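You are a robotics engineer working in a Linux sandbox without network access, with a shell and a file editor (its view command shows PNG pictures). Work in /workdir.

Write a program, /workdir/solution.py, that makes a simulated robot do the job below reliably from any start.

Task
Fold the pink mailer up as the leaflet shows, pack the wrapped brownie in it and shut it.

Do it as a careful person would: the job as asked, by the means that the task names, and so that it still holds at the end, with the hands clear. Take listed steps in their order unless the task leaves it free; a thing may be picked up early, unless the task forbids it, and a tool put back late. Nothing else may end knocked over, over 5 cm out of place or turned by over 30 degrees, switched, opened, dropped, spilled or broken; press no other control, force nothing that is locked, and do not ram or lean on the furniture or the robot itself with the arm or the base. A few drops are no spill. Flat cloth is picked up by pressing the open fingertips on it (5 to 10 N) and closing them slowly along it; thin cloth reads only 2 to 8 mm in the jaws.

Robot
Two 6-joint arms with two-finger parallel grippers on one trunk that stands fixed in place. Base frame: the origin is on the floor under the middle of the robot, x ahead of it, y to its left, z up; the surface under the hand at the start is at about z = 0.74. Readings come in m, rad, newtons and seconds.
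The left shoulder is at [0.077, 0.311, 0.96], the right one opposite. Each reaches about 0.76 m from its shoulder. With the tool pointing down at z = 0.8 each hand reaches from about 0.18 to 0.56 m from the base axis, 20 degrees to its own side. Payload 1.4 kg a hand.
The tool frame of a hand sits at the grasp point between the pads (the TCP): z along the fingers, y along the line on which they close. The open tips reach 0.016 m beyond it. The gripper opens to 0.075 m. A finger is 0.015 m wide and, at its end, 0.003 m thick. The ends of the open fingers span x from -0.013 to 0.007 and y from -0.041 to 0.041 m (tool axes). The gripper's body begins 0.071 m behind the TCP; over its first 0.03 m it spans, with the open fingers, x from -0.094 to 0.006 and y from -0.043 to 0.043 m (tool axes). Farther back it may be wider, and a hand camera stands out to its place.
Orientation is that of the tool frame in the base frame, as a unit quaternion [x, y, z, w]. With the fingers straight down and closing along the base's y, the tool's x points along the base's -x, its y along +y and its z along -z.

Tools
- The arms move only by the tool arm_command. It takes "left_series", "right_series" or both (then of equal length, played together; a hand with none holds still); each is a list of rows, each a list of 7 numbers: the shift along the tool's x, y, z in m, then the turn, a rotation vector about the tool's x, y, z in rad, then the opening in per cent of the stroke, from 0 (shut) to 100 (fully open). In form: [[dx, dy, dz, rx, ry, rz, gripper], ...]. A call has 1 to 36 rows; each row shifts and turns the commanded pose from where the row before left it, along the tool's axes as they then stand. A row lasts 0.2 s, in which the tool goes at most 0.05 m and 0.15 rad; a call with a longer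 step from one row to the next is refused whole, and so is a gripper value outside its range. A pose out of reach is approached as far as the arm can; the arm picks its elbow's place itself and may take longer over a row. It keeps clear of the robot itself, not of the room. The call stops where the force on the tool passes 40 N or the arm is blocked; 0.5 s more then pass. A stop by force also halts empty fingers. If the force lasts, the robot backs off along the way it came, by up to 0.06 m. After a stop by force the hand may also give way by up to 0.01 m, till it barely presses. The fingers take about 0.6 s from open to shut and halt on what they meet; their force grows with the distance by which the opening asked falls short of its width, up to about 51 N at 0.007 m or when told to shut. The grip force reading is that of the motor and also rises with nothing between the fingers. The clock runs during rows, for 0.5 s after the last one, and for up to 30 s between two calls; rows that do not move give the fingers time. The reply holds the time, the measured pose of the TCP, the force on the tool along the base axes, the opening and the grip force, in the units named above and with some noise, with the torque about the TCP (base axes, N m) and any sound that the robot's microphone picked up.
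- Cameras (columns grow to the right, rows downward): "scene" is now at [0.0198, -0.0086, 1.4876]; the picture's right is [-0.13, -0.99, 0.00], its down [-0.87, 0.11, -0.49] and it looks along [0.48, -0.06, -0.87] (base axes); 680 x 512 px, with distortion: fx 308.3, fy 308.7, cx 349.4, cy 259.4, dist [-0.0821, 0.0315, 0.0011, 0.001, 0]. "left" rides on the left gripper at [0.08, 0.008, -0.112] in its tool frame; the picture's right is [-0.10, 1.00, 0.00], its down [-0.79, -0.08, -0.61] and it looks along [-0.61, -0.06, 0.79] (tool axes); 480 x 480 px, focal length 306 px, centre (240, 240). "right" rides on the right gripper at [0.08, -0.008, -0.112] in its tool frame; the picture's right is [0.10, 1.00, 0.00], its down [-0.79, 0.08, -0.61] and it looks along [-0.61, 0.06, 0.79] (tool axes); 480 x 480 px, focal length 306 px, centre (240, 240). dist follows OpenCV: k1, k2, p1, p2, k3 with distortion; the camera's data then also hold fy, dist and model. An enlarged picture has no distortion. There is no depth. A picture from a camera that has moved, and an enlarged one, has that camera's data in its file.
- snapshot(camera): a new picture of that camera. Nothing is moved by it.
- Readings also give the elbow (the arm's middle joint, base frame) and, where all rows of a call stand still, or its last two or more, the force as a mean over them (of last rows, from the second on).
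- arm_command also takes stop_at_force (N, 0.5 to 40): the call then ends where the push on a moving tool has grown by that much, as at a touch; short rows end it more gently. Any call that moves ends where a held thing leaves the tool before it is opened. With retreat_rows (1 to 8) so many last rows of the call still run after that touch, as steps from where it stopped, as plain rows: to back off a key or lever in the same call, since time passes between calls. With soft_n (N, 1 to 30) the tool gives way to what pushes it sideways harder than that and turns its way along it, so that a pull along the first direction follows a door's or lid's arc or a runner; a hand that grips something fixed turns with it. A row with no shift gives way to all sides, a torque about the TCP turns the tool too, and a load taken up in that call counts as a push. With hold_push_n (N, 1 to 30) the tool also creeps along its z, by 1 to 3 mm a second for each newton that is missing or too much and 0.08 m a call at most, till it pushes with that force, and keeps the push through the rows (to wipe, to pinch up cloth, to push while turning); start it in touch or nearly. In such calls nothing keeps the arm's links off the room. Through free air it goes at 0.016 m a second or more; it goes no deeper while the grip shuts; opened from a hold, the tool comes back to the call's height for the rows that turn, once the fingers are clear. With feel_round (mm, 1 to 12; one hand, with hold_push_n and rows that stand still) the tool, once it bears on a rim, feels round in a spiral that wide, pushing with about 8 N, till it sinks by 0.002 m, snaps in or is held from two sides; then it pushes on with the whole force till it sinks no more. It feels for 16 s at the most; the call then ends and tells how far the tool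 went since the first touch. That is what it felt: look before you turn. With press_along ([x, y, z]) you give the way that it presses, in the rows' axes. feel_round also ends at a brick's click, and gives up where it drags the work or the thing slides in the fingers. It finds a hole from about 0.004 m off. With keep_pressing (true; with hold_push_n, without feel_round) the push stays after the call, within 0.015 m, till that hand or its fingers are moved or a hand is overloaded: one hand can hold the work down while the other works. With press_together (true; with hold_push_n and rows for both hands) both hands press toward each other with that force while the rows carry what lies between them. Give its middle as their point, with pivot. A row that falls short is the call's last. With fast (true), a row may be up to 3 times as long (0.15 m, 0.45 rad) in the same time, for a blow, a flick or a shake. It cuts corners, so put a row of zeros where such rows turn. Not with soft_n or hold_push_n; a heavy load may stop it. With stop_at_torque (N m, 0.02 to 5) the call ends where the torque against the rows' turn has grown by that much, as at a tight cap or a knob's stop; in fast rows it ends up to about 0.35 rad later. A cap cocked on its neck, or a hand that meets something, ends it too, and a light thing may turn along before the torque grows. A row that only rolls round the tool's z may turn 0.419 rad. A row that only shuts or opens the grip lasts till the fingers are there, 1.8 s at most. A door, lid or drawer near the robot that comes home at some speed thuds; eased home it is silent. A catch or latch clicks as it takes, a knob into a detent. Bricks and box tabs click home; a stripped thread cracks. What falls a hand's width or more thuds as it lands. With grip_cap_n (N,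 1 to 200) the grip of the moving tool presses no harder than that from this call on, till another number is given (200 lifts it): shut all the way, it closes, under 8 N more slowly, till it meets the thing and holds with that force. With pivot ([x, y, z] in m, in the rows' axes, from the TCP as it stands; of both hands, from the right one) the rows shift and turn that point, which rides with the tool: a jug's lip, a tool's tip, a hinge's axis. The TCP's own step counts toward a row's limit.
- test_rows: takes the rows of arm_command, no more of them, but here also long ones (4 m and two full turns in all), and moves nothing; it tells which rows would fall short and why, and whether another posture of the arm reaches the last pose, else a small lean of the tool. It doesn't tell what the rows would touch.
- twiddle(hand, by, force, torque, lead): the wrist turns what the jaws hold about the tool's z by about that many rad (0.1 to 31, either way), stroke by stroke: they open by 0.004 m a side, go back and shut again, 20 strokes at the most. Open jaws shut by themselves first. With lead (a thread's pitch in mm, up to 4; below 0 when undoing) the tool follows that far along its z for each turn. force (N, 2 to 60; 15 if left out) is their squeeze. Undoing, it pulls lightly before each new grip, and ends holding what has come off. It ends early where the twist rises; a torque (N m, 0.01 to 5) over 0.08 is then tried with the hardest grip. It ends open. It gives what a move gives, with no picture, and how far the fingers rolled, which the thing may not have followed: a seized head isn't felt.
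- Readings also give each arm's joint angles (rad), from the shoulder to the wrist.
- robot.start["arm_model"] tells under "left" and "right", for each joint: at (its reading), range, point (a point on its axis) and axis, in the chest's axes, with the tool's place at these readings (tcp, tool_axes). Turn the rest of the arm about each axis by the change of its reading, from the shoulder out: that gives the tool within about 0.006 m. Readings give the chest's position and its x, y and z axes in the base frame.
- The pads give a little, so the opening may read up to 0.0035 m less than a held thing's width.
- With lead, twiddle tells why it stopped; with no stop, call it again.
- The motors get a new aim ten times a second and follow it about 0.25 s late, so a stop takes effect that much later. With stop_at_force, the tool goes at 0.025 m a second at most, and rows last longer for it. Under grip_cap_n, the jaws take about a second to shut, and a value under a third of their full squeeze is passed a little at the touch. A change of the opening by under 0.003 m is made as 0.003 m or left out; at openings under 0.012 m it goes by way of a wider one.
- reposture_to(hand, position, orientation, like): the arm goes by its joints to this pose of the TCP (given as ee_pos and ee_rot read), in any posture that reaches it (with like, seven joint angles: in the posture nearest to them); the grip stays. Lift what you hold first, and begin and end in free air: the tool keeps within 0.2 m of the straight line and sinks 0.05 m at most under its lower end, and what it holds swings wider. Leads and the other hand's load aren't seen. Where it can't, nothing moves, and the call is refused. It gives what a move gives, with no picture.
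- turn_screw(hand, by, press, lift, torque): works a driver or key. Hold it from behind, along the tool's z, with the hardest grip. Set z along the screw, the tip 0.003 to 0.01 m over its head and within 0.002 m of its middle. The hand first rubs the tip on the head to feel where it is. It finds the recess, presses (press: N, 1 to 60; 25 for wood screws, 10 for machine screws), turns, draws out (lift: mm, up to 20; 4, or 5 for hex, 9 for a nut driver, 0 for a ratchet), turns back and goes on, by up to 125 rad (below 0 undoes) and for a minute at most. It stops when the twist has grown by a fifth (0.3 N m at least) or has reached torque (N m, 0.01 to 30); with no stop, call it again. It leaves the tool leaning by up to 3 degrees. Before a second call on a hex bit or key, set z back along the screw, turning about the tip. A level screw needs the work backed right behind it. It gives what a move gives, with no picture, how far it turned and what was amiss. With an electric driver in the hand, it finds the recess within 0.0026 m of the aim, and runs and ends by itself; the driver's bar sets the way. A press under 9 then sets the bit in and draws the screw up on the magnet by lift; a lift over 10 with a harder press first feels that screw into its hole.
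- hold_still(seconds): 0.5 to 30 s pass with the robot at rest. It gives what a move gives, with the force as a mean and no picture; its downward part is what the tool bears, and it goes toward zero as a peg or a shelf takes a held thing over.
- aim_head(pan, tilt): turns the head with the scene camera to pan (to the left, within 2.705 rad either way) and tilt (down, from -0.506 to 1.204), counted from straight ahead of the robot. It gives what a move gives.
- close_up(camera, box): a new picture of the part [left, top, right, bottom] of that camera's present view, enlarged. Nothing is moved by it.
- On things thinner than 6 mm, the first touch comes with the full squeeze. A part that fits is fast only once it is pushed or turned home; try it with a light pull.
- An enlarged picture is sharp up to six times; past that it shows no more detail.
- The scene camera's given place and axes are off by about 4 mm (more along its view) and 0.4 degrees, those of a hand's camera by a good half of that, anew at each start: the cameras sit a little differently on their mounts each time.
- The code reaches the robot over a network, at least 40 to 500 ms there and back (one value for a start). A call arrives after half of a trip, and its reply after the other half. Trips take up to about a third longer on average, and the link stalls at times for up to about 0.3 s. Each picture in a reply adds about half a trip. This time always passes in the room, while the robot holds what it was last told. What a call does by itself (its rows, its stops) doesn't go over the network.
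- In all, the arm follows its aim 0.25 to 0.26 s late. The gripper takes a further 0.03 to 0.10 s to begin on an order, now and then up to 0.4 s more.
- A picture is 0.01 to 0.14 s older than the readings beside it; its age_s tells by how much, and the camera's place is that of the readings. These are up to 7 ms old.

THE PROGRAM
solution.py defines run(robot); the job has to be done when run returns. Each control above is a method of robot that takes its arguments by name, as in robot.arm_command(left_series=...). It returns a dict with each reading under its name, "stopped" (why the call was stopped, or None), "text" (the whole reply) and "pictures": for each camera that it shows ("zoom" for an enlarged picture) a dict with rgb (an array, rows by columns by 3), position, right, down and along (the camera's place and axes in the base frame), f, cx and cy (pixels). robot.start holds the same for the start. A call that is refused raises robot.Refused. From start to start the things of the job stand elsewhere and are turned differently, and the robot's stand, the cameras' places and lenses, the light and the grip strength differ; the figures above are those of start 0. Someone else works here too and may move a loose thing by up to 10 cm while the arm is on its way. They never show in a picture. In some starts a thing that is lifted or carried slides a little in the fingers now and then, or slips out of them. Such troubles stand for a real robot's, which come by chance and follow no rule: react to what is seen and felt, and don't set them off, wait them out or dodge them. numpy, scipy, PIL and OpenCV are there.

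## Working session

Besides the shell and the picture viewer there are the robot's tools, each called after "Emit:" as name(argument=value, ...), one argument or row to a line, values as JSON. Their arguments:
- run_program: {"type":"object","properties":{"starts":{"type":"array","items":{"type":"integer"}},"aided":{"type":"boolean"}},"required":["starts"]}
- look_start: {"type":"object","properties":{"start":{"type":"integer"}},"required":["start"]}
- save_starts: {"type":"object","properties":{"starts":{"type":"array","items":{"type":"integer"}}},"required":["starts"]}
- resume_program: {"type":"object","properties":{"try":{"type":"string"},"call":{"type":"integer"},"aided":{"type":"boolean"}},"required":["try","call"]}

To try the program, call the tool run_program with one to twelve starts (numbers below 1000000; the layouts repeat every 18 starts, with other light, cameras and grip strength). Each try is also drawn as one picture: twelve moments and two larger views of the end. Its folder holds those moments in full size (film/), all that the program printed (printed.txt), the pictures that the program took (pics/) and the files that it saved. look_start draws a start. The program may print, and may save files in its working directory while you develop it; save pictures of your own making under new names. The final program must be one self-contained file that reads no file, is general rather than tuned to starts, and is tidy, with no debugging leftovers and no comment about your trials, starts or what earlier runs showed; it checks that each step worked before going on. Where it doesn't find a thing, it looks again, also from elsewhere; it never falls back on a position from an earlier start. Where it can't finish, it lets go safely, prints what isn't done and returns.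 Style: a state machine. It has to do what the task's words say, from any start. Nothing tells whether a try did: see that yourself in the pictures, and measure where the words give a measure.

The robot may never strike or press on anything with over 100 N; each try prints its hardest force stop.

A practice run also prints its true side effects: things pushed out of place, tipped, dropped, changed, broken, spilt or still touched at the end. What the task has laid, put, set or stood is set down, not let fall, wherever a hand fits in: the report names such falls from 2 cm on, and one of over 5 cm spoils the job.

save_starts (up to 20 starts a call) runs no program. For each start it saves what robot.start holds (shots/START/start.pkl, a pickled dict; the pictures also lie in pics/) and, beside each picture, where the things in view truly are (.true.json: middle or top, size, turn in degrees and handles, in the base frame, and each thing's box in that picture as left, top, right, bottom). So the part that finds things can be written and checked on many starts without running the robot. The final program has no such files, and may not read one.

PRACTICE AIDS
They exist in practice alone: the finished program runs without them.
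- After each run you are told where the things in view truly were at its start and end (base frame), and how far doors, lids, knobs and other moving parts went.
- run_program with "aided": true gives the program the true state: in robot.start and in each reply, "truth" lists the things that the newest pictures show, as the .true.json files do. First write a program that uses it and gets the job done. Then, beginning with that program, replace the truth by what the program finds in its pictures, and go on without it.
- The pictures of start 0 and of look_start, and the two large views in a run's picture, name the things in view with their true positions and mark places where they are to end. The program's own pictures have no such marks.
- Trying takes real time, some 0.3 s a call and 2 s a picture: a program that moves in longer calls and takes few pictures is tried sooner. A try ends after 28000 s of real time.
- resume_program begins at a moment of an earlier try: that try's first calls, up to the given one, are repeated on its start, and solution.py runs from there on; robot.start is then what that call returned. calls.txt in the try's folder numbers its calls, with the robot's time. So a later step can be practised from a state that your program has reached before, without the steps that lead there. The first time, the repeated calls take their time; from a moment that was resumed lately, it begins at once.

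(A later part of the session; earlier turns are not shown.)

Emit:
run_program(
  starts=[1,2,4,6],
  aided=true,
)

```text
start 1: the program ran to its end; ended at 801 s after 283 calls; force stops 1, the hardest at 40 N; side effects: mailer is still touched; mailer front is still touched; mailer right front ear is still touched; picture: runs/075_start1/film.png
truly, at the start (base frame, m): pink mailer middle [0.492, 0.169, 0.741], turned -133.0 degrees; wrapped brownie middle [0.389, -0.106, 0.754], turned 154.0 degrees; pink mailer inside top [0.494, 0.166, 0.743], turned -133.0 degrees; pink mailer right front ear middle [0.355, 0.147, 0.741], turned to -0.0 degrees (shut 90.0, open 0.0); pink mailer right inner wall middle [0.367, 0.037, 0.741], turned to 0.0 degrees (shut 90.0, open 0.0); pink mailer front wall middle [0.43, 0.228, 0.741], turned to 0.0 degrees (shut 90.0, open 0.0); pink mailer right wall top middle [0.389, 0.06, 0.741], turned to 0.0 degrees (shut 90.0, open 0.0); pink mailer right outer wall middle [0.411, 0.084, 0.741], turned to -0.0 degrees (shut 90.0, open 0.0); pink mailer right back ear middle [0.477, 0.032, 0.741], turned to 0.0 degrees (shut 90.0, open 0.0); pink mailer left front ear middle [0.506, 0.307, 0.741], turned to -0.0 degrees (shut 90.0, open 0.0); pink mailer right lid wing middle [0.548, -0.019, 0.741], turned to 0.0 degrees (shut 90.0, open 0.0); pink mailer left outer wall middle [0.572, 0.255, 0.741], turned to -0.0 degrees (shut 90.0, open 0.0); pink mailer back wall middle [0.554, 0.11, 0.741], turned to -0.0 degrees (shut 90.0, open 0.0); pink mailer left wall top middle [0.595, 0.278, 0.741], turned to 0.0 degrees (shut 90.0, open 0.0); pink mailer left inner wall middle [0.616, 0.301, 0.741], turned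 to 0.0 degrees (shut 90.0, open 0.0); pink mailer left back ear middle [0.628, 0.191, 0.741], turned to 0.0 degrees (shut 90.0, open 0.0)
truly, at the end (base frame, m): pink mailer middle [0.387, -0.006, 0.742], turned -84.0 degrees; wrapped brownie middle [0.515, -0.216, 0.754], turned 89.0 degrees; pink mailer inside top [0.391, -0.006, 0.744], turned -84.0 degrees; pink mailer right front ear middle [0.338, -0.072, 0.77], turned to 172.0 degrees (shut 90.0, open 0.0); pink mailer front wall middle [0.329, -0.012, 0.771], turned to 86.5 degrees (shut 90.0, open 0.0); pink mailer left front ear middle [0.344, 0.081, 0.771], turned to 74.9 degrees (shut 90.0, open 0.0); pink mailer left back ear middle [0.425, 0.086, 0.777], turned to 82.9 degrees (shut 90.0, open 0.0); pink mailer left outer wall middle [0.375, 0.111, 0.742], turned to 0.8 degrees (shut 90.0, open 0.0); pink mailer back wall middle [0.456, 0.001, 0.768], turned to 62.4 degrees (shut 90.0, open 0.0); pink mailer right outer wall middle [0.399, -0.123, 0.743], turned to 0.2 degrees (shut 90.0, open 0.0); pink mailer left wall top middle [0.372, 0.143, 0.742], turned to 0.6 degrees (shut 90.0, open 0.0); pink mailer right back ear middle [0.443, -0.088, 0.779], turned to 86.1 degrees (shut 90.0, open 0.0); pink mailer right wall top middle [0.402, -0.155, 0.743], turned to 0.4 degrees (shut 90.0, open 0.0); pink mailer left inner wall middle [0.368, 0.174, 0.743], turned to -0.1 degrees (shut 90.0, open 0.0); pink mailer left lid wing middle [0.48, 0.101, 0.845], turned to 18.6 degrees (shut 90.0, open 0.0); pink mailer lid middle [0.495, 0.005, 0.842], turned to -0.1 degrees (shut 90.0, open 0.0)
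truly, parts that move: pink mailer right front ear turns from 90 (shut) to 0 (open) degrees: -0 at the start, -0 to 172 on the way, 172 at the end; pink mailer right inner wall turns from 90 (shut) to 0 (open) degrees: 0 at the start, -0.1 to 0 on the way, -0.1 at the end; pink mailer front wall turns from 90 (shut) to 0 (open) degrees: 0 at the start, 0 to 90.7 on the way, 86.5 at the end; pink mailer right wall top turns from 90 (shut) to 0 (open) degrees: 0 at the start, 0 to 1.2 on the way, 0.4 at the end; pink mailer right outer wall turns from 90 (shut) to 0 (open) degrees: -0 at the start, -0.1 to 0.4 on the way, 0.2 at the end; pink mailer right back ear turns from 90 (shut) to 0 (open) degrees: 0 at the start, -6.3 to 162.6 on the way, 86.1 at the end; pink mailer left front ear turns from 90 (shut) to 0 (open) degrees: -0 at the start, -0.1 to 172 on the way, 74.9 at the end; pink mailer right lid wing turns from 90 (shut) to 0 (open) degrees: 0 at the start, 0 to 0.4 on the way, 0.3 at the end
raise_back: the back wall does not stay up
hold_ears: the arms were stopped in row 2 (right hand): the arm was blocked; the commanded pose is now the measured one
raise_front: the arms were stopped in row 6 (left hand): the force on the tool passed its limit at 40 N (the readings are from after the stop); the commanded pose is now the measured one
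find_thin@0 clear_bro@8 clear_bro@20 square_up@41 lift_wing@103 lift_lid@116 raise_bac@127 recover@140 clear_bro@153 square_up@155 bend_fron@155 raise_fro@190 fold_left@199 fold_righ@220 hold_ears@232 recover@255 clear_bro@266 square_up@268 bend_fron@268 raise_fro@279 recover@283 283

start 2: the program ran to its end; ended at 843 s after 282 calls; force stops 0; side effects: mailer right front ear is still touched; picture: runs/075_start2/film.png
truly, at the start (base frame, m): pink mailer middle [0.346, -0.044, 0.741], turned -30.0 degrees; wrapped brownie middle [0.451, -0.24, 0.754], turned 140.0 degrees; pink mailer inside top [0.348, -0.04, 0.743], turned -30.0 degrees; pink mailer left back ear middle [0.293, 0.084, 0.741], turned to 0.0 degrees (shut 90.0, open 0.0); pink mailer left outer wall middle [0.244, 0.015, 0.741], turned to -0.0 degrees (shut 90.0, open 0.0); pink mailer left wall top middle [0.216, 0.032, 0.741], turned to -0.0 degrees (shut 90.0, open 0.0); pink mailer right front ear middle [0.398, -0.172, 0.741], turned to -0.0 degrees (shut 90.0, open 0.0); pink mailer left inner wall middle [0.189, 0.048, 0.741], turned to 0.0 degrees (shut 90.0, open 0.0); pink mailer front wall middle [0.303, -0.117, 0.741], turned to 0.0 degrees (shut 90.0, open 0.0); pink mailer left lid wing middle [0.347, 0.153, 0.741], turned to 0.0 degrees (shut 90.0, open 0.0); pink mailer back wall middle [0.389, 0.03, 0.741], turned to -0.0 degrees (shut 90.0, open 0.0); pink mailer left front ear middle [0.208, -0.061, 0.741], turned to -0.0 degrees (shut 90.0, open 0.0); pink mailer right outer wall middle [0.447, -0.103, 0.741], turned to -0.0 degrees (shut 90.0, open 0.0); pink mailer right wall top middle [0.475, -0.119, 0.741], turned to 0.0 degrees (shut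 90.0, open 0.0); pink mailer lid middle [0.431, 0.103, 0.741], turned to -0.0 degrees (shut 90.0, open 0.0); pink mailer right inner wall middle [0.503, -0.135, 0.741], turned to 0.0 degrees (shut 90.0, open 0.0)
truly, at the end (base frame, m): pink mailer middle [0.243, -0.243, 0.905], turned -79.0 degrees; wrapped brownie middle [0.552, -0.262, 0.754], turned 90.0 degrees; pink mailer right front ear middle [0.255, -0.33, 0.982], turned to 78.8 degrees (shut 90.0, open 0.0); pink mailer right outer wall middle [0.265, -0.359, 0.909], turned to 0.3 degrees (shut 90.0, open 0.0); pink mailer right back ear middle [0.31, -0.319, 0.89], turned to 86.1 degrees (shut 90.0, open 0.0); pink mailer right wall top middle [0.271, -0.391, 0.91], turned to 0.6 degrees (shut 90.0, open 0.0); pink mailer right inner wall middle [0.277, -0.422, 0.912], turned to -0.0 degrees (shut 90.0, open 0.0); pink mailer front wall middle [0.214, -0.246, 0.981], turned to 35.2 degrees (shut 90.0, open 0.0); pink mailer back wall middle [0.301, -0.234, 0.863], turned to 69.4 degrees (shut 90.0, open 0.0); pink mailer right lid wing middle [0.401, -0.315, 0.883], turned to 0.2 degrees (shut 90.0, open 0.0); pink mailer lid middle [0.382, -0.218, 0.879], turned to -1.1 degrees (shut 90.0, open 0.0); pink mailer left front ear middle [0.223, -0.158, 0.976], turned to 90.3 degrees (shut 90.0, open 0.0); pink mailer left back ear middle [0.278, -0.148, 0.884], turned to 84.1 degrees (shut 90.0, open 0.0); pink mailer left outer wall middle [0.221, -0.128, 0.901], turned to -0.2 degrees (shut 90.0, open 0.0); pink mailer tuck flap middle [0.459, -0.203, 0.894], turned to -0.8 degrees (shut 90.0, open 0.0); pink mailer left lid wing middle [0.365, -0.122, 0.875], turned to -2.1 degrees (shut 90.0, open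 0.0)
truly, parts that move: pink mailer left back ear turns from 90 (shut) to 0 (open) degrees: 0 at the start, -19.1 to 160.2 on the way, 84.1 at the end; pink mailer left outer wall turns from 90 (shut) to 0 (open) degrees: -0 at the start, -0.4 to 3.3 on the way, -0.2 at the end; pink mailer left wall top turns from 90 (shut) to 0 (open) degrees: -0 at the start, -0 to 1.3 on the way, 1.2 at the end; pink mailer right front ear turns from 90 (shut) to 0 (open) degrees: -0 at the start, -0 to 172 on the way, 78.8 at the end; pink mailer left inner wall turns from 90 (shut) to 0 (open) degrees: 0 at the start, -0.1 to 1.3 on the way, 1.3 at the end; pink mailer front wall turns from 90 (shut) to 0 (open) degrees: 0 at the start, 0 to 90.5 on the way, 35.2 at the end; pink mailer left lid wing turns from 90 (shut) to 0 (open) degrees: 0 at the start, -2.3 to 16.6 on the way, -2.1 at the end; pink mailer back wall turns from 90 (shut) to 0 (open) degrees: -0 at the start, -0 to 146.4 on the way, 69.4 at the end
fold_left_side: the walls have slipped from the hand
recover: the mailer cannot be made out
recover: the mailer cannot be made out
find_thin@0 clear_bro@8 clear_bro@22 square_up@44 lift_wing@110 lift_lid@123 raise_bac@137 bend_fron@150 raise_fro@182 fold_left@191 fold_righ@212 hold_ears@224 fold_left@252 recover@260 recover@275 recover@282 282

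start 4: the program ran to its end; ended at 1052 s after 397 calls; force stops 0; side effects: none; picture: runs/075_start4/film.png
truly, at the start (base frame, m): pink mailer middle [0.286, 0.053, 0.741], turned -108.0 degrees; wrapped brownie middle [0.37, -0.178, 0.754], turned 26.0 degrees; pink mailer inside top [0.29, 0.052, 0.743], turned -108.0 degrees; pink mailer right back ear middle [0.332, -0.077, 0.741], turned to 0.0 degrees (shut 90.0, open 0.0); pink mailer right lid wing middle [0.417, -0.093, 0.741], turned to 0.0 degrees (shut 90.0, open 0.0); pink mailer right inner wall middle [0.229, -0.119, 0.741], turned to 0.0 degrees (shut 90.0, open 0.0); pink mailer right wall top middle [0.239, -0.089, 0.741], turned to 0.0 degrees (shut 90.0, open 0.0); pink mailer right outer wall middle [0.249, -0.058, 0.741], turned to -0.0 degrees (shut 90.0, open 0.0); pink mailer left outer wall middle [0.322, 0.165, 0.741], turned to -0.0 degrees (shut 90.0, open 0.0); pink mailer left wall top middle [0.332, 0.196, 0.741], turned to 0.0 degrees (shut 90.0, open 0.0); pink mailer left front ear middle [0.24, 0.184, 0.741], turned to -0.0 degrees (shut 90.0, open 0.0); pink mailer left inner wall middle [0.342, 0.226, 0.741], turned to 0.0 degrees (shut 90.0, open 0.0); pink mailer left back ear middle [0.4, 0.132, 0.741], turned to 0.0 degrees (shut 90.0, open 0.0); pink mailer lid middle [0.447, 0.001, 0.741], turned to -0.0 degrees (shut 90.0, open 0.0); pink mailer back wall middle [0.367, 0.027, 0.741], turned to -0.0 degrees (shut 90.0, open 0.0); pink mailer front wall middle [0.205, 0.08, 0.741], turned to 0.0 degrees (shut 90.0, open 0.0)
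truly, at the end (base frame, m): pink mailer middle [0.404, -0.003, 0.741], turned -85.0 degrees; wrapped brownie middle [0.421, 0.001, 0.757], turned 91.0 degrees; pink mailer inside top [0.408, -0.003, 0.743], turned -85.0 degrees; pink mailer right wall top middle [0.411, -0.088, 0.8], turned to 84.0 degrees (shut 90.0, open 0.0); pink mailer right front ear middle [0.379, -0.091, 0.769], turned to 89.5 degrees (shut 90.0, open 0.0); pink mailer left wall top middle [0.397, 0.082, 0.8], turned to 83.8 degrees (shut 90.0, open 0.0); pink mailer right outer wall middle [0.411, -0.091, 0.771], turned to 89.5 degrees (shut 90.0, open 0.0); pink mailer right inner wall middle [0.41, -0.084, 0.772], turned to 95.3 degrees (shut 90.0, open 0.0); pink mailer left front ear middle [0.365, 0.079, 0.769], turned to 89.5 degrees (shut 90.0, open 0.0); pink mailer right lid wing middle [0.41, -0.075, 0.776], turned to 103.2 degrees (shut 90.0, open 0.0); pink mailer left outer wall middle [0.397, 0.085, 0.771], turned to 89.5 degrees (shut 90.0, open 0.0); pink mailer left inner wall middle [0.397, 0.078, 0.772], turned to 95.4 degrees (shut 90.0, open 0.0); pink mailer left lid wing middle [0.398, 0.069, 0.776], turned to 103.3 degrees (shut 90.0, open 0.0); pink mailer left back ear middle [0.428, 0.084, 0.769], turned to 89.5 degrees (shut 90.0, open 0.0); pink mailer front wall middle [0.347, -0.008, 0.77], turned to 89.2 degrees (shut 90.0, open 0.0); pink mailer tuck flap middle [0.35, -0.007, 0.769], turned to 88.1 degrees (shut 90.0, open 0.0)
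truly, parts that move: pink mailer right back ear turns from 90 (shut) to 0 (open) degrees: 0 at the start, -21.2 to 162.9 on the way, 89.5 at the end; pink mailer right lid wing turns from 90 (shut) to 0 (open) degrees: 0 at the start, 0 to 172 on the way, 103.2 at the end; pink mailer right inner wall turns from 90 (shut) to 0 (open) degrees: 0 at the start, 0 to 110 on the way, 95.3 at the end; pink mailer right wall top turns from 90 (shut) to 0 (open) degrees: 0 at the start, 0 to 99.2 on the way, 84 at the end; pink mailer right outer wall turns from 90 (shut) to 0 (open) degrees: -0 at the start, -0.1 to 90.4 on the way, 89.5 at the end; pink mailer left outer wall turns from 90 (shut) to 0 (open) degrees: -0 at the start, -0.4 to 90.4 on the way, 89.5 at the end; pink mailer left wall top turns from 90 (shut) to 0 (open) degrees: 0 at the start, 0 to 98.9 on the way, 83.8 at the end; pink mailer left front ear turns from 90 (shut) to 0 (open) degrees: -0 at the start, -0 to 172 on the way, 89.5 at the end
The brownie is packed and the mailer is shut.
find_thin@0 clear_bro@8 clear_bro@22 square_up@44 lift_wing@95 lift_lid@106 raise_bac@121 bend_fron@134 raise_fro@167 fold_left@176 fold_righ@197 hold_ears@209 fold_left@261 fold_righ@285 pack@313 fold_wing@335 shut_lid@357 check_shu@394 397

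start 6: the program ran to its end; ended at 1051 s after 422 calls; force stops 0; side effects: mailer right front ear is still touched; mailer right back ear is still touched; mailer left dust is still touched; mailer left roll is still touched; mailer left inner is still touched; picture: runs/075_start6/film.png
truly, at the start (base frame, m): pink mailer middle [0.421, 0.089, 0.741], turned -58.0 degrees; wrapped brownie middle [0.394, -0.152, 0.754], turned 127.0 degrees; pink mailer inside top [0.425, 0.091, 0.743], turned -58.0 degrees; pink mailer right front ear middle [0.407, -0.048, 0.741], turned to -0.0 degrees (shut 90.0, open 0.0); pink mailer front wall middle [0.349, 0.044, 0.741], turned to 0.0 degrees (shut 90.0, open 0.0); pink mailer left front ear middle [0.292, 0.138, 0.741], turned to -0.0 degrees (shut 90.0, open 0.0); pink mailer left wall top middle [0.342, 0.217, 0.741], turned to 0.0 degrees (shut 90.0, open 0.0); pink mailer left inner wall middle [0.325, 0.244, 0.741], turned to 0.0 degrees (shut 90.0, open 0.0); pink mailer left outer wall middle [0.359, 0.189, 0.741], turned to -0.0 degrees (shut 90.0, open 0.0); pink mailer right outer wall middle [0.483, -0.011, 0.741], turned to -0.0 degrees (shut 90.0, open 0.0); pink mailer right wall top middle [0.5, -0.038, 0.741], turned to 0.0 degrees (shut 90.0, open 0.0); pink mailer right inner wall middle [0.517, -0.065, 0.741], turned to 0.0 degrees (shut 90.0, open 0.0); pink mailer left back ear middle [0.435, 0.227, 0.741], turned to 0.0 degrees (shut 90.0, open 0.0); pink mailer back wall middle [0.494, 0.134, 0.741], turned to -0.0 degrees (shut 90.0, open 0.0); pink mailer right back ear middle [0.551, 0.04, 0.741], turned to 0.0 degrees (shut 90.0, open 0.0); pink mailer left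 lid wing middle [0.514, 0.263, 0.741], turned to 0.0 degrees (shut 90.0, open 0.0)
truly, at the end (base frame, m): pink mailer middle [0.413, -0.031, 0.742], turned -89.0 degrees; wrapped brownie middle [0.513, -0.206, 0.754], turned 87.0 degrees; pink mailer inside top [0.417, -0.031, 0.743], turned -89.0 degrees; pink mailer right front ear middle [0.383, -0.116, 0.769], turned to 92.3 degrees (shut 90.0, open 0.0); pink mailer left wall top middle [0.41, 0.1, 0.781], turned to 85.6 degrees (shut 90.0, open 0.0); pink mailer right back ear middle [0.445, -0.115, 0.768], turned to 92.3 degrees (shut 90.0, open 0.0); pink mailer right outer wall middle [0.415, -0.149, 0.742], turned to 0.7 degrees (shut 90.0, open 0.0); pink mailer left inner wall middle [0.41, 0.078, 0.804], turned to 9.7 degrees (shut 90.0, open 0.0); pink mailer left outer wall middle [0.41, 0.08, 0.76], turned to 39.1 degrees (shut 90.0, open 0.0); pink mailer right wall top middle [0.415, -0.181, 0.742], turned to 0.5 degrees (shut 90.0, open 0.0); pink mailer left front ear middle [0.38, 0.053, 0.769], turned to 90.5 degrees (shut 90.0, open 0.0); pink mailer left back ear middle [0.441, 0.053, 0.768], turned to 92.8 degrees (shut 90.0, open 0.0); pink mailer front wall middle [0.356, -0.032, 0.77], turned to 90.5 degrees (shut 90.0, open 0.0); pink mailer left lid wing middle [0.442, 0.05, 0.854], turned to 81.2 degrees (shut 90.0, open 0.0); pink mailer right inner wall middle [0.416, -0.213, 0.743], turned to 0.2 degrees (shut 90.0, open 0.0); pink mailer back wall middle [0.468, -0.03, 0.771], turned to 92.4 degrees (shut 90.0, open 0.0)
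truly, parts that move: pink mailer right front ear turns from 90 (shut) to 0 (open) degrees: -0 at the start, -0 to 171.5 on the way, 92.3 at the end; pink mailer front wall turns from 90 (shut) to 0 (open) degrees: 0 at the start, 0 to 90.5 on the way, 90.5 at the end; pink mailer left front ear turns from 90 (shut) to 0 (open) degrees: -0 at the start, -0 to 172 on the way, 90.5 at the end; pink mailer left wall top turns from 90 (shut) to 0 (open) degrees: 0 at the start, 0 to 85.6 on the way, 85.6 at the end; pink mailer left inner wall turns from 90 (shut) to 0 (open) degrees: 0 at the start, -2.9 to 9.7 on the way, 9.7 at the end; pink mailer left outer wall turns from 90 (shut) to 0 (open) degrees: -0 at the start, -0.1 to 90.8 on the way, 39.1 at the end; pink mailer right outer wall turns from 90 (shut) to 0 (open) degrees: -0 at the start, -0.1 to 5.3 on the way, 0.7 at the end; pink mailer right wall top turns from 90 (shut) to 0 (open) degrees: 0 at the start, 0 to 1.1 on the way, 0.5 at the end
lift_wing: the wing does not come up
lift_wing: the wing does not come up
fold_left_side: the side wall does not roll over
find_thin@0 clear_bro@8 clear_bro@20 square_up@42 lift_wing@93 recover@129 clear_bro@141 square_up@160 lift_wing@160 recover@205 clear_bro@217 square_up@239 lift_wing@239 lift_lid@280 raise_bac@295 bend_fron@308 raise_fro@338 fold_left@348 fold_righ@370 hold_ears@383 fold_left@411 recover@422 422
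```

```bash
cd /workdir; ls; wc -l src/*; cat src/a_base.py src/b_arm.py
```

```text
__pycache__
dev
old
pics
runs
shots
solution.py
src
start0
state
view
   83 src/a_base.py
  291 src/b_arm.py
  114 src/c_see.py
  359 src/d_mailer.py
  435 src/e_job.py
  429 src/f_states.py
 1711 total
import itertools
import re

import cv2
import numpy as np
from scipy.optimize import least_squares
from scipy.spatial.transform import Rotation

MM = 0.001
DEG = np.pi / 180
X, Y, Z = np.eye(3)


class Trouble(Exception):
    """A step cannot be finished."""


def require(condition, trouble):
    if not condition:
        raise Trouble(trouble)


# ---------------------------------------------------------------- geometry

def unit(v):
    v = np.asarray(v, float)
    return v / np.linalg.norm(v)


def rot(v):
    return cv2.Rodrigues(np.asarray(v, float))[0]


def rotvec(R):
    return Rotation.from_matrix(R).as_rotvec()


def pose(p=(0, 0, 0), R=None):
    T = np.eye(4)
    T[:3, 3] = p
    if R is not None:
        T[:3, :3] = R
    return T


def pose6(x):
    return pose(x[:3], rot(x[3:]))


def inv(T):
    return pose(-T[:3, :3].T @ T[:3, 3], T[:3, :3].T)


def apply(T, p):
    return np.asarray(p, float) @ T[:3, :3].T + T[:3, 3]


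def shifted(T, d):
    return pose(T[:3, 3] + d, T[:3, :3])


def turn_about(point, v):
    R = rot(v)
    return pose(point - R @ point, R)


def gap6(A, B):
    """Shift and turn that lead from pose A to pose B."""
    return np.r_[B[:3, 3] - A[:3, 3], rotvec(B[:3, :3] @ A[:3, :3].T)]


def blend(A, B, t):
    d = gap6(A, B) * t
    return pose(A[:3, 3] + d[:3], rot(d[3:]) @ A[:3, :3])


def facing(z, x):
    """Rotation with the fingers along z and the camera's side towards x."""
    z = unit(z)
    x = unit(np.asarray(x, float) - z * np.dot(x, z))
    return np.c_[x, np.cross(z, x), z]


# -------------------------------------------------------------------- arms

JOINTS = [0, 1, 3, 4, 5, 6]
STIFFNESS = np.array([80, 80, 80, 10, 10, 10.0])      # N m / rad
DRAG = [[0.009, 0.006, 0.017, 0.017, 0.020, 0.016],   # rad that friction holds a joint back, moving up
        [0.004, 0.013, 0.019, 0.022, 0.019, 0.013]]   # and down
MOST_LEAD = 0.13                                      # an aim farther beyond the tool makes the robot stop as blocked
OPEN = 75                                             # mm between the fingers
FULL = 200                                            # the grip cap that is none
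TIP = np.array([0.0, 0.0, 0.016])                     # middle of the fingers' ends, from the TCP
TIP_CORNERS = np.array([(0.0045, y, 0.0157) for y in (-0.0397, 0.0397)])   # what its camera sees of an open hand's ends
# The hand's corners that stand out farthest, from the fingertips: its camera, its jaws' rail and its wrist.
HAND = np.array([(0.102, y, z) for y in (-0.02, 0.02) for z in (-0.122, -0.158)]
                + [(x, y, -0.095) for x in (0.006, -0.094) for y in (-0.046, 0.046)] + [(-0.01, 0, -0.2)])
TRUNK_FRONT, TRUNK_TOP = 0.15, 0.90                   # the plate that the shoulders stand on
# Expected size of each calibration term: base, joint zeros, camera mount, gear play, sag.
CALIBRATION_SPREAD = np.r_[[0.01] * 3, [0.02] * 3, [0.06] * 6, [0.004] * 3, [0.01] * 3, [0.002] * 6, [0.1] * 6]


class Chain:
    """The arm's kinematics as the motors know them."""

    def __init__(self, model, chest):
        self.at = np.array(model["at"])[JOINTS]
        self.low, self.high = np.array(model["range"])[JOINTS].T
        self.point = np.array(model["point"])[JOINTS] + chest
        self.axis = np.array([unit(model["axis"][j]) for j in JOINTS])
        axes = Rotation.from_matrix(np.array(model["tool_axes"]).T).as_matrix()
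        self.tool = pose(np.array(model["tcp"]) + chest, axes)

    def forward(self, q):
        """Tool pose, joint axes and joint points."""
        R, t = np.eye(3), np.zeros(3)
        axes, points = np.empty((6, 3)), np.empty((6, 3))
        for j in range(6):
            axes[j], points[j] = R @ self.axis[j], R @ self.point[j] + t
            R = R @ rot(self.axis[j] * (q[j] - self.at[j]))
            t = points[j] - R @ self.point[j]
        return pose(t, R) @ self.tool, axes, points

    def jacobian(self, q, at=(0, 0, 0)):
        T, axes, points = self.forward(q)
        return np.vstack([np.cross(axes, apply(T, at) - points).T, axes.T])

    def weight_torque(self, q):
        T, axes, points = self.forward(q)
        moment = np.cross(apply(T, [-0.04, 0, -0.12]) - points, -8 * Z)
        moment[:3] += np.cross((points[2] + points[3]) / 2 - points[:3], -15 * Z)
        moment[:2] += np.cross((points[2] - points[1]) / 2, -15 * Z)
        return (axes * moment).sum(1)


class Arm:
    """One arm: where its fingertips truly are, and what to command to get them somewhere."""

    def __init__(self, name, start):
        self.name = name
        self.side = 1 if name == "right" else -1
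        self.chain = Chain(start["arm_model"][name], start["chest position"])
        self.aim = self.read_pose(start)
        self.mount = inv(self.aim) @ Picture(start["pictures"][name]).pose
        self.grip = OPEN
        self.way = np.zeros(6)                        # the way each joint last moved
        self.push = np.zeros(3)
        self.load = 0                                 # N that the fingers carry
        self.adrift = False
        self.known = 0                                # pictures that its calibration rests on
        self.drag = np.array(DRAG)
        self.terms = np.zeros(len(CALIBRATION_SPREAD))
        self.tip_from_camera = inv(self.mount) @ pose(TIP)
        self.update(start)
        self.goal = self.tip

    def read_pose(self, reply):
        return pose(reply[self.name + "_ee_pos"], Rotation.from_quat(reply[self.name + "_ee_rot"]).as_matrix())

    def refine(self, q, T, trust):
        """Joint angles near q that agree with the tool pose T."""
        weight = np.array([1, 1, 1, 0.15, 0.15, 0.15]) * trust
        A = self.chain.jacobian(q) * weight[:, None]
        self.q = q + np.linalg.solve(A.T @ A + np.eye(6), A.T @ (gap6(self.chain.forward(q)[0], T) * weight))

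    def learn(self):
        """After a move through free air, correct the friction of the joints that moved."""
        short = (self.planned - self.q) * self.way
        for j in np.nonzero((self.travel > 0.015) & (np.abs(short) < 0.02))[0]:
            self.drag[int(self.way[j] < 0), j] += 0.2 * (short[j] - 0.001)

    def update(self, reply):
        self.refine(np.array(reply[self.name + "_joint angles"])[JOINTS], self.read_pose(reply), 3)
        self.gap, self.squeeze = reply[self.name + "_finger_gap"] / MM, reply[self.name + "_finger_force"]

    def camera_at(self, q, way, terms=None):
        t = self.terms if terms is None else terms
        sag = t[24:30] * self.chain.weight_torque(q) / STIFFNESS
        T = self.chain.forward(q + t[6:12] + (t[18:24] - 0.0025) * way + sag)[0]
        base = shifted(turn_about(self.chain.point[0], t[3:6]), t[:3])
        return base @ T @ pose6(t[12:18]) @ self.mount

    def tip_at(self, q, way):
        return self.camera_at(q, way) @ self.tip_from_camera

    @property
    def camera(self):
        return self.camera_at(self.q, self.way)

    @property
    def tip(self):
        return self.tip_at(self.q, self.way)

    def solve(self, T, q=None):
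        """Joint readings that put the fingertips at T, or None if T is out of reach."""
        q = self.chain.at if q is None else q
        weight = np.array([1, 1, 1, 0.2, 0.2, 0.2])
        for _ in range(50):
            miss = gap6(self.tip_at(q, 0), T) * weight
            if np.abs(miss).max() < 5e-5:
                return q
            A = self.chain.jacobian(q, TIP) * weight[:, None]
            step = np.linalg.solve(A.T @ A + 1e-5 * np.eye(6), A.T @ miss)
            q = np.clip(q + step * min(1, 0.4 / np.abs(step).max()), self.chain.low + 0.06, self.chain.high - 0.06)
        return None

    def reaches(self, T):
        corners = apply(T, HAND)
        clear = (corners[:, 0] > TRUNK_FRONT + 0.015) | (corners[:, 2] > TRUNK_TOP + 0.02)
        return clear.all() and self.solve(T) is not None

    def stiffness(self, direction):
        """Newtons that it takes to push the fingertips a metre that way."""
        return 1 / ((self.chain.jacobian(self.q, TIP)[:3].T @ direction) ** 2 / STIFFNESS).sum()

    def friction(self, q, way):
        """How far the command has to lead each joint to keep it moving that way."""
        lead = np.where(way > 0, self.drag[0], self.drag[1])
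        lead[1] += 0.0023 * abs(self.chain.weight_torque(q)[1])
        return lead * way

    def plan(self, steps):
        """Motor aims and grips, row by row, for a list of Steps."""
        rows, way = [], self.way
        reached = turned = q = self.planned if self.push.any() else self.q
        T, push = self.goal, self.push
        for step in steps:
            end = T if step.pose is None else step.pose
            grip = self.grip if step.grip is None else step.grip
            d = gap6(T, end)
            n = max(step.rows, int(np.ceil(max(np.linalg.norm(d[:3]), 0.17 * np.linalg.norm(d[3:])) / (step.pace * MM))))
            for k in range(1, n + 1):
                q = self.solve(blend(T, end, k / n), q)
                if q is None:
                    raise Trouble(f"the {self.name} hand cannot reach {np.round(end[:3, 3], 3)}")
                need = q - (self.terms[18:24] - 0.0025) * way - reached
                moving = np.abs(need) > 0.002
                new_way = np.where(moving, np.sign(need), way)
                if k == 1 and (new_way != way).any():
                    rows.append((self.motor_aim(reached, new_way, push), self.grip))
                turned, way = np.where(new_way != way, reached, turned), new_way
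                reached = np.where(moving, q - (self.terms[18:24] - 0.0025) * way, reached)
                force = push + (step.push - push) * k / n
                rows.append((self.motor_aim(reached, way, force), self.grip + (grip - self.grip) * k / n))
            T, push, self.grip = end, step.push, grip
        self.goal, self.push, self.way = T, push, way
        self.planned, self.travel = reached, np.abs(reached - turned)
        return rows

    def motor_aim(self, q, way, force):
        lean = self.chain.jacobian(q, TIP)[:3].T @ (force + self.load * Z) / STIFFNESS
        lean *= min(1, MOST_LEAD / (np.linalg.norm(self.chain.jacobian(q)[:3] @ lean) + 1e-9))
        return self.chain.forward(np.clip(q + self.friction(q, way) + lean, self.chain.low, self.chain.high))[0]

    def row(self, aim, grip):
        """The row of arm_command that takes the motors' aim there."""
        step, self.aim = inv(self.aim) @ aim, aim
        return np.r_[step[:3, 3], rotvec(step[:3, :3]), np.clip(100 * grip / OPEN, 0, 100)].tolist()

    def calibrate(self, views):
        """Fit the arm's errors to (joints, ways, true camera pose) triples; returns the usual miss that is left."""
        weight = np.r_[[1 / 0.0006] * 3, [1 / 0.003] * 3]

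        def misses(x):
            gaps = [gap6(self.camera_at(q, way, x * CALIBRATION_SPREAD), T) * weight for q, way, T in views]
            return np.r_[np.concatenate(gaps), x]

        fit = least_squares(misses, self.terms / CALIBRATION_SPREAD, loss="soft_l1", f_scale=2, max_nfev=15)
        self.terms = fit.x * CALIBRATION_SPREAD
        self.goal = self.tip
        return np.median(np.linalg.norm((fit.fun[:6 * len(views)].reshape(-1, 6) / weight)[:, :3], axis=1))

    def find_tips(self, picture, ends):
        """Place the fingertips by the pixels at which the hand's camera has seen the end of each."""
        if all(ends):
            seen = np.array([np.median(pixels, 0) for pixels in ends])
            fit = least_squares(lambda x: (picture.pixels(apply(inv(self.mount), TIP_CORNERS + x)) - seen).ravel(), np.zeros(3))
            self.tip_from_camera = inv(self.mount) @ pose(TIP + fit.x)
            self.goal = self.tip


class Step:
    """A straight piece of a hand's path: end pose, mm a row, opening in mm, and force to bear on the work."""

    def __init__(self, pose=None, pace=20, grip=None, push=(0, 0, 0), rows=1):
        self.pose, self.pace, self.grip, self.push, self.rows = pose, pace, grip, np.array(push, float), rows


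class Hands:
    """Both arms behind the robot's arm_command."""

    def __init__(self, robot):
        self.robot = robot
        self.left, self.right = Arm("left", robot.start), Arm("right", robot.start)
        self.both = (self.left, self.right)
        self.reply = robot.start
        self.clicks = 0

    def take(self, reply):
        self.reply = reply
        self.clicks += sum(line.count("click") for line in reply["text"].splitlines() if line.startswith("heard"))
        for arm in self.both:
            arm.update(reply)

    def move(self, paths):
        """Play {arm: [Step, ...]} together."""
        plans = {arm: arm.plan(steps) for arm, steps in paths.items()}
        count = max(map(len, plans.values()))
        todo = [{arm: rows[min(k, len(rows) - 1)] for arm, rows in plans.items()} for k in range(count)]
        while todo:
            series, played = {arm.name + "_series": [] for arm in todo[0]}, []
            for k, ends in enumerate(todo):
                gaps = [gap6(arm.aim, T) for arm, (T, _) in ends.items()]
                parts = 1 + int(max(max(np.linalg.norm(d[:3]) / 0.049, np.linalg.norm(d[3:]) / 0.148) for d in gaps))
                if len(played) + parts > 36:
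                    break
                for left_over in range(parts, 0, -1):
                    for arm, (T, grip) in ends.items():
                        series[arm.name + "_series"].append(arm.row(blend(arm.aim, T, 1 / left_over), grip))
                    played.append((k, {arm: arm.aim for arm in ends}))
            self.take(self.robot.arm_command(**series))
            stop, short = self.reply["stopped"], re.search(r"out of reach.*?row (\d+).*?short by ([\d.]+)", self.reply["text"])
            if stop:
                holding = {arm: (arm.aim, arm.grip) for arm in self.both if arm not in plans and arm.push.any()}
                self.lose_aims()
                require("left the tool" in stop, "the arms were " + stop)
                k, _ = played[int(re.search(r"row (\d+)", stop)[1]) - 1]
                todo = [{**ends, **holding} for ends in todo[min(k + 1, len(todo) - 1):]]
                continue
            k, aims = played[int(short[1]) - 1 if short else -1]
            for arm, aim in aims.items():
                arm.aim, arm.adrift = aim, arm.adrift or bool(short)
            require(not short or float(short[2]) < 0.025, "a pose was out of reach")
            todo = todo[k + 1:]

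    def grip(self, arm, opening, force=FULL):
        """Work the fingers alone, to this opening or till they press with this force."""
        if force == FULL and opening == arm.grip == 0:      # just lifting the cap leaves a light hold as it is
            self.grip(arm, 0, 45)
        arm.grip, arm.load = opening, 0
        rows = [[0, 0, 0, 0, 0, 0, 100 * opening / OPEN]] * (3 if force > 50 else 6)
        self.take(self.robot.arm_command(**{arm.name + "_series": rows}, grip_cap_n=force))
        if self.reply["stopped"]:
            self.lose_aims()

    def lose_aims(self):
        """A stop sets both arms' aims to about where they stand."""
        for arm in self.both:
            arm.aim, arm.adrift = arm.read_pose(self.reply), True

    def anchor(self, arm):
        """In free air, tell the arm its aim outright, which a stop may have shifted."""
        self.take(self.robot.reposture_to(hand=arm.name, position=arm.aim[:3, 3].tolist(), like=self.reply[arm.name + "_joint angles"],
                                          orientation=Rotation.from_matrix(arm.aim[:3, :3]).as_quat().tolist()))
        arm.adrift = False

    def glide(self, paths):
        """Move through free air, come to rest, and learn from where the arms end."""
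        for arm in paths:
            if arm.adrift:
                self.anchor(arm)
        self.move({arm: steps + [Step(push=steps[-1].push, rows=2)] for arm, steps in paths.items()})
        for arm in paths:
            arm.learn()

    def place(self, paths, within=0.001):
        """Glide, then correct until the fingertips are where they should be."""
        self.glide(paths)
        for _ in range(3):
            off = [arm for arm in paths if np.linalg.norm(arm.tip[:3, 3] - arm.goal[:3, 3]) > within]
            if off:
                self.move({arm: [Step(rows=2)] for arm in off})
```

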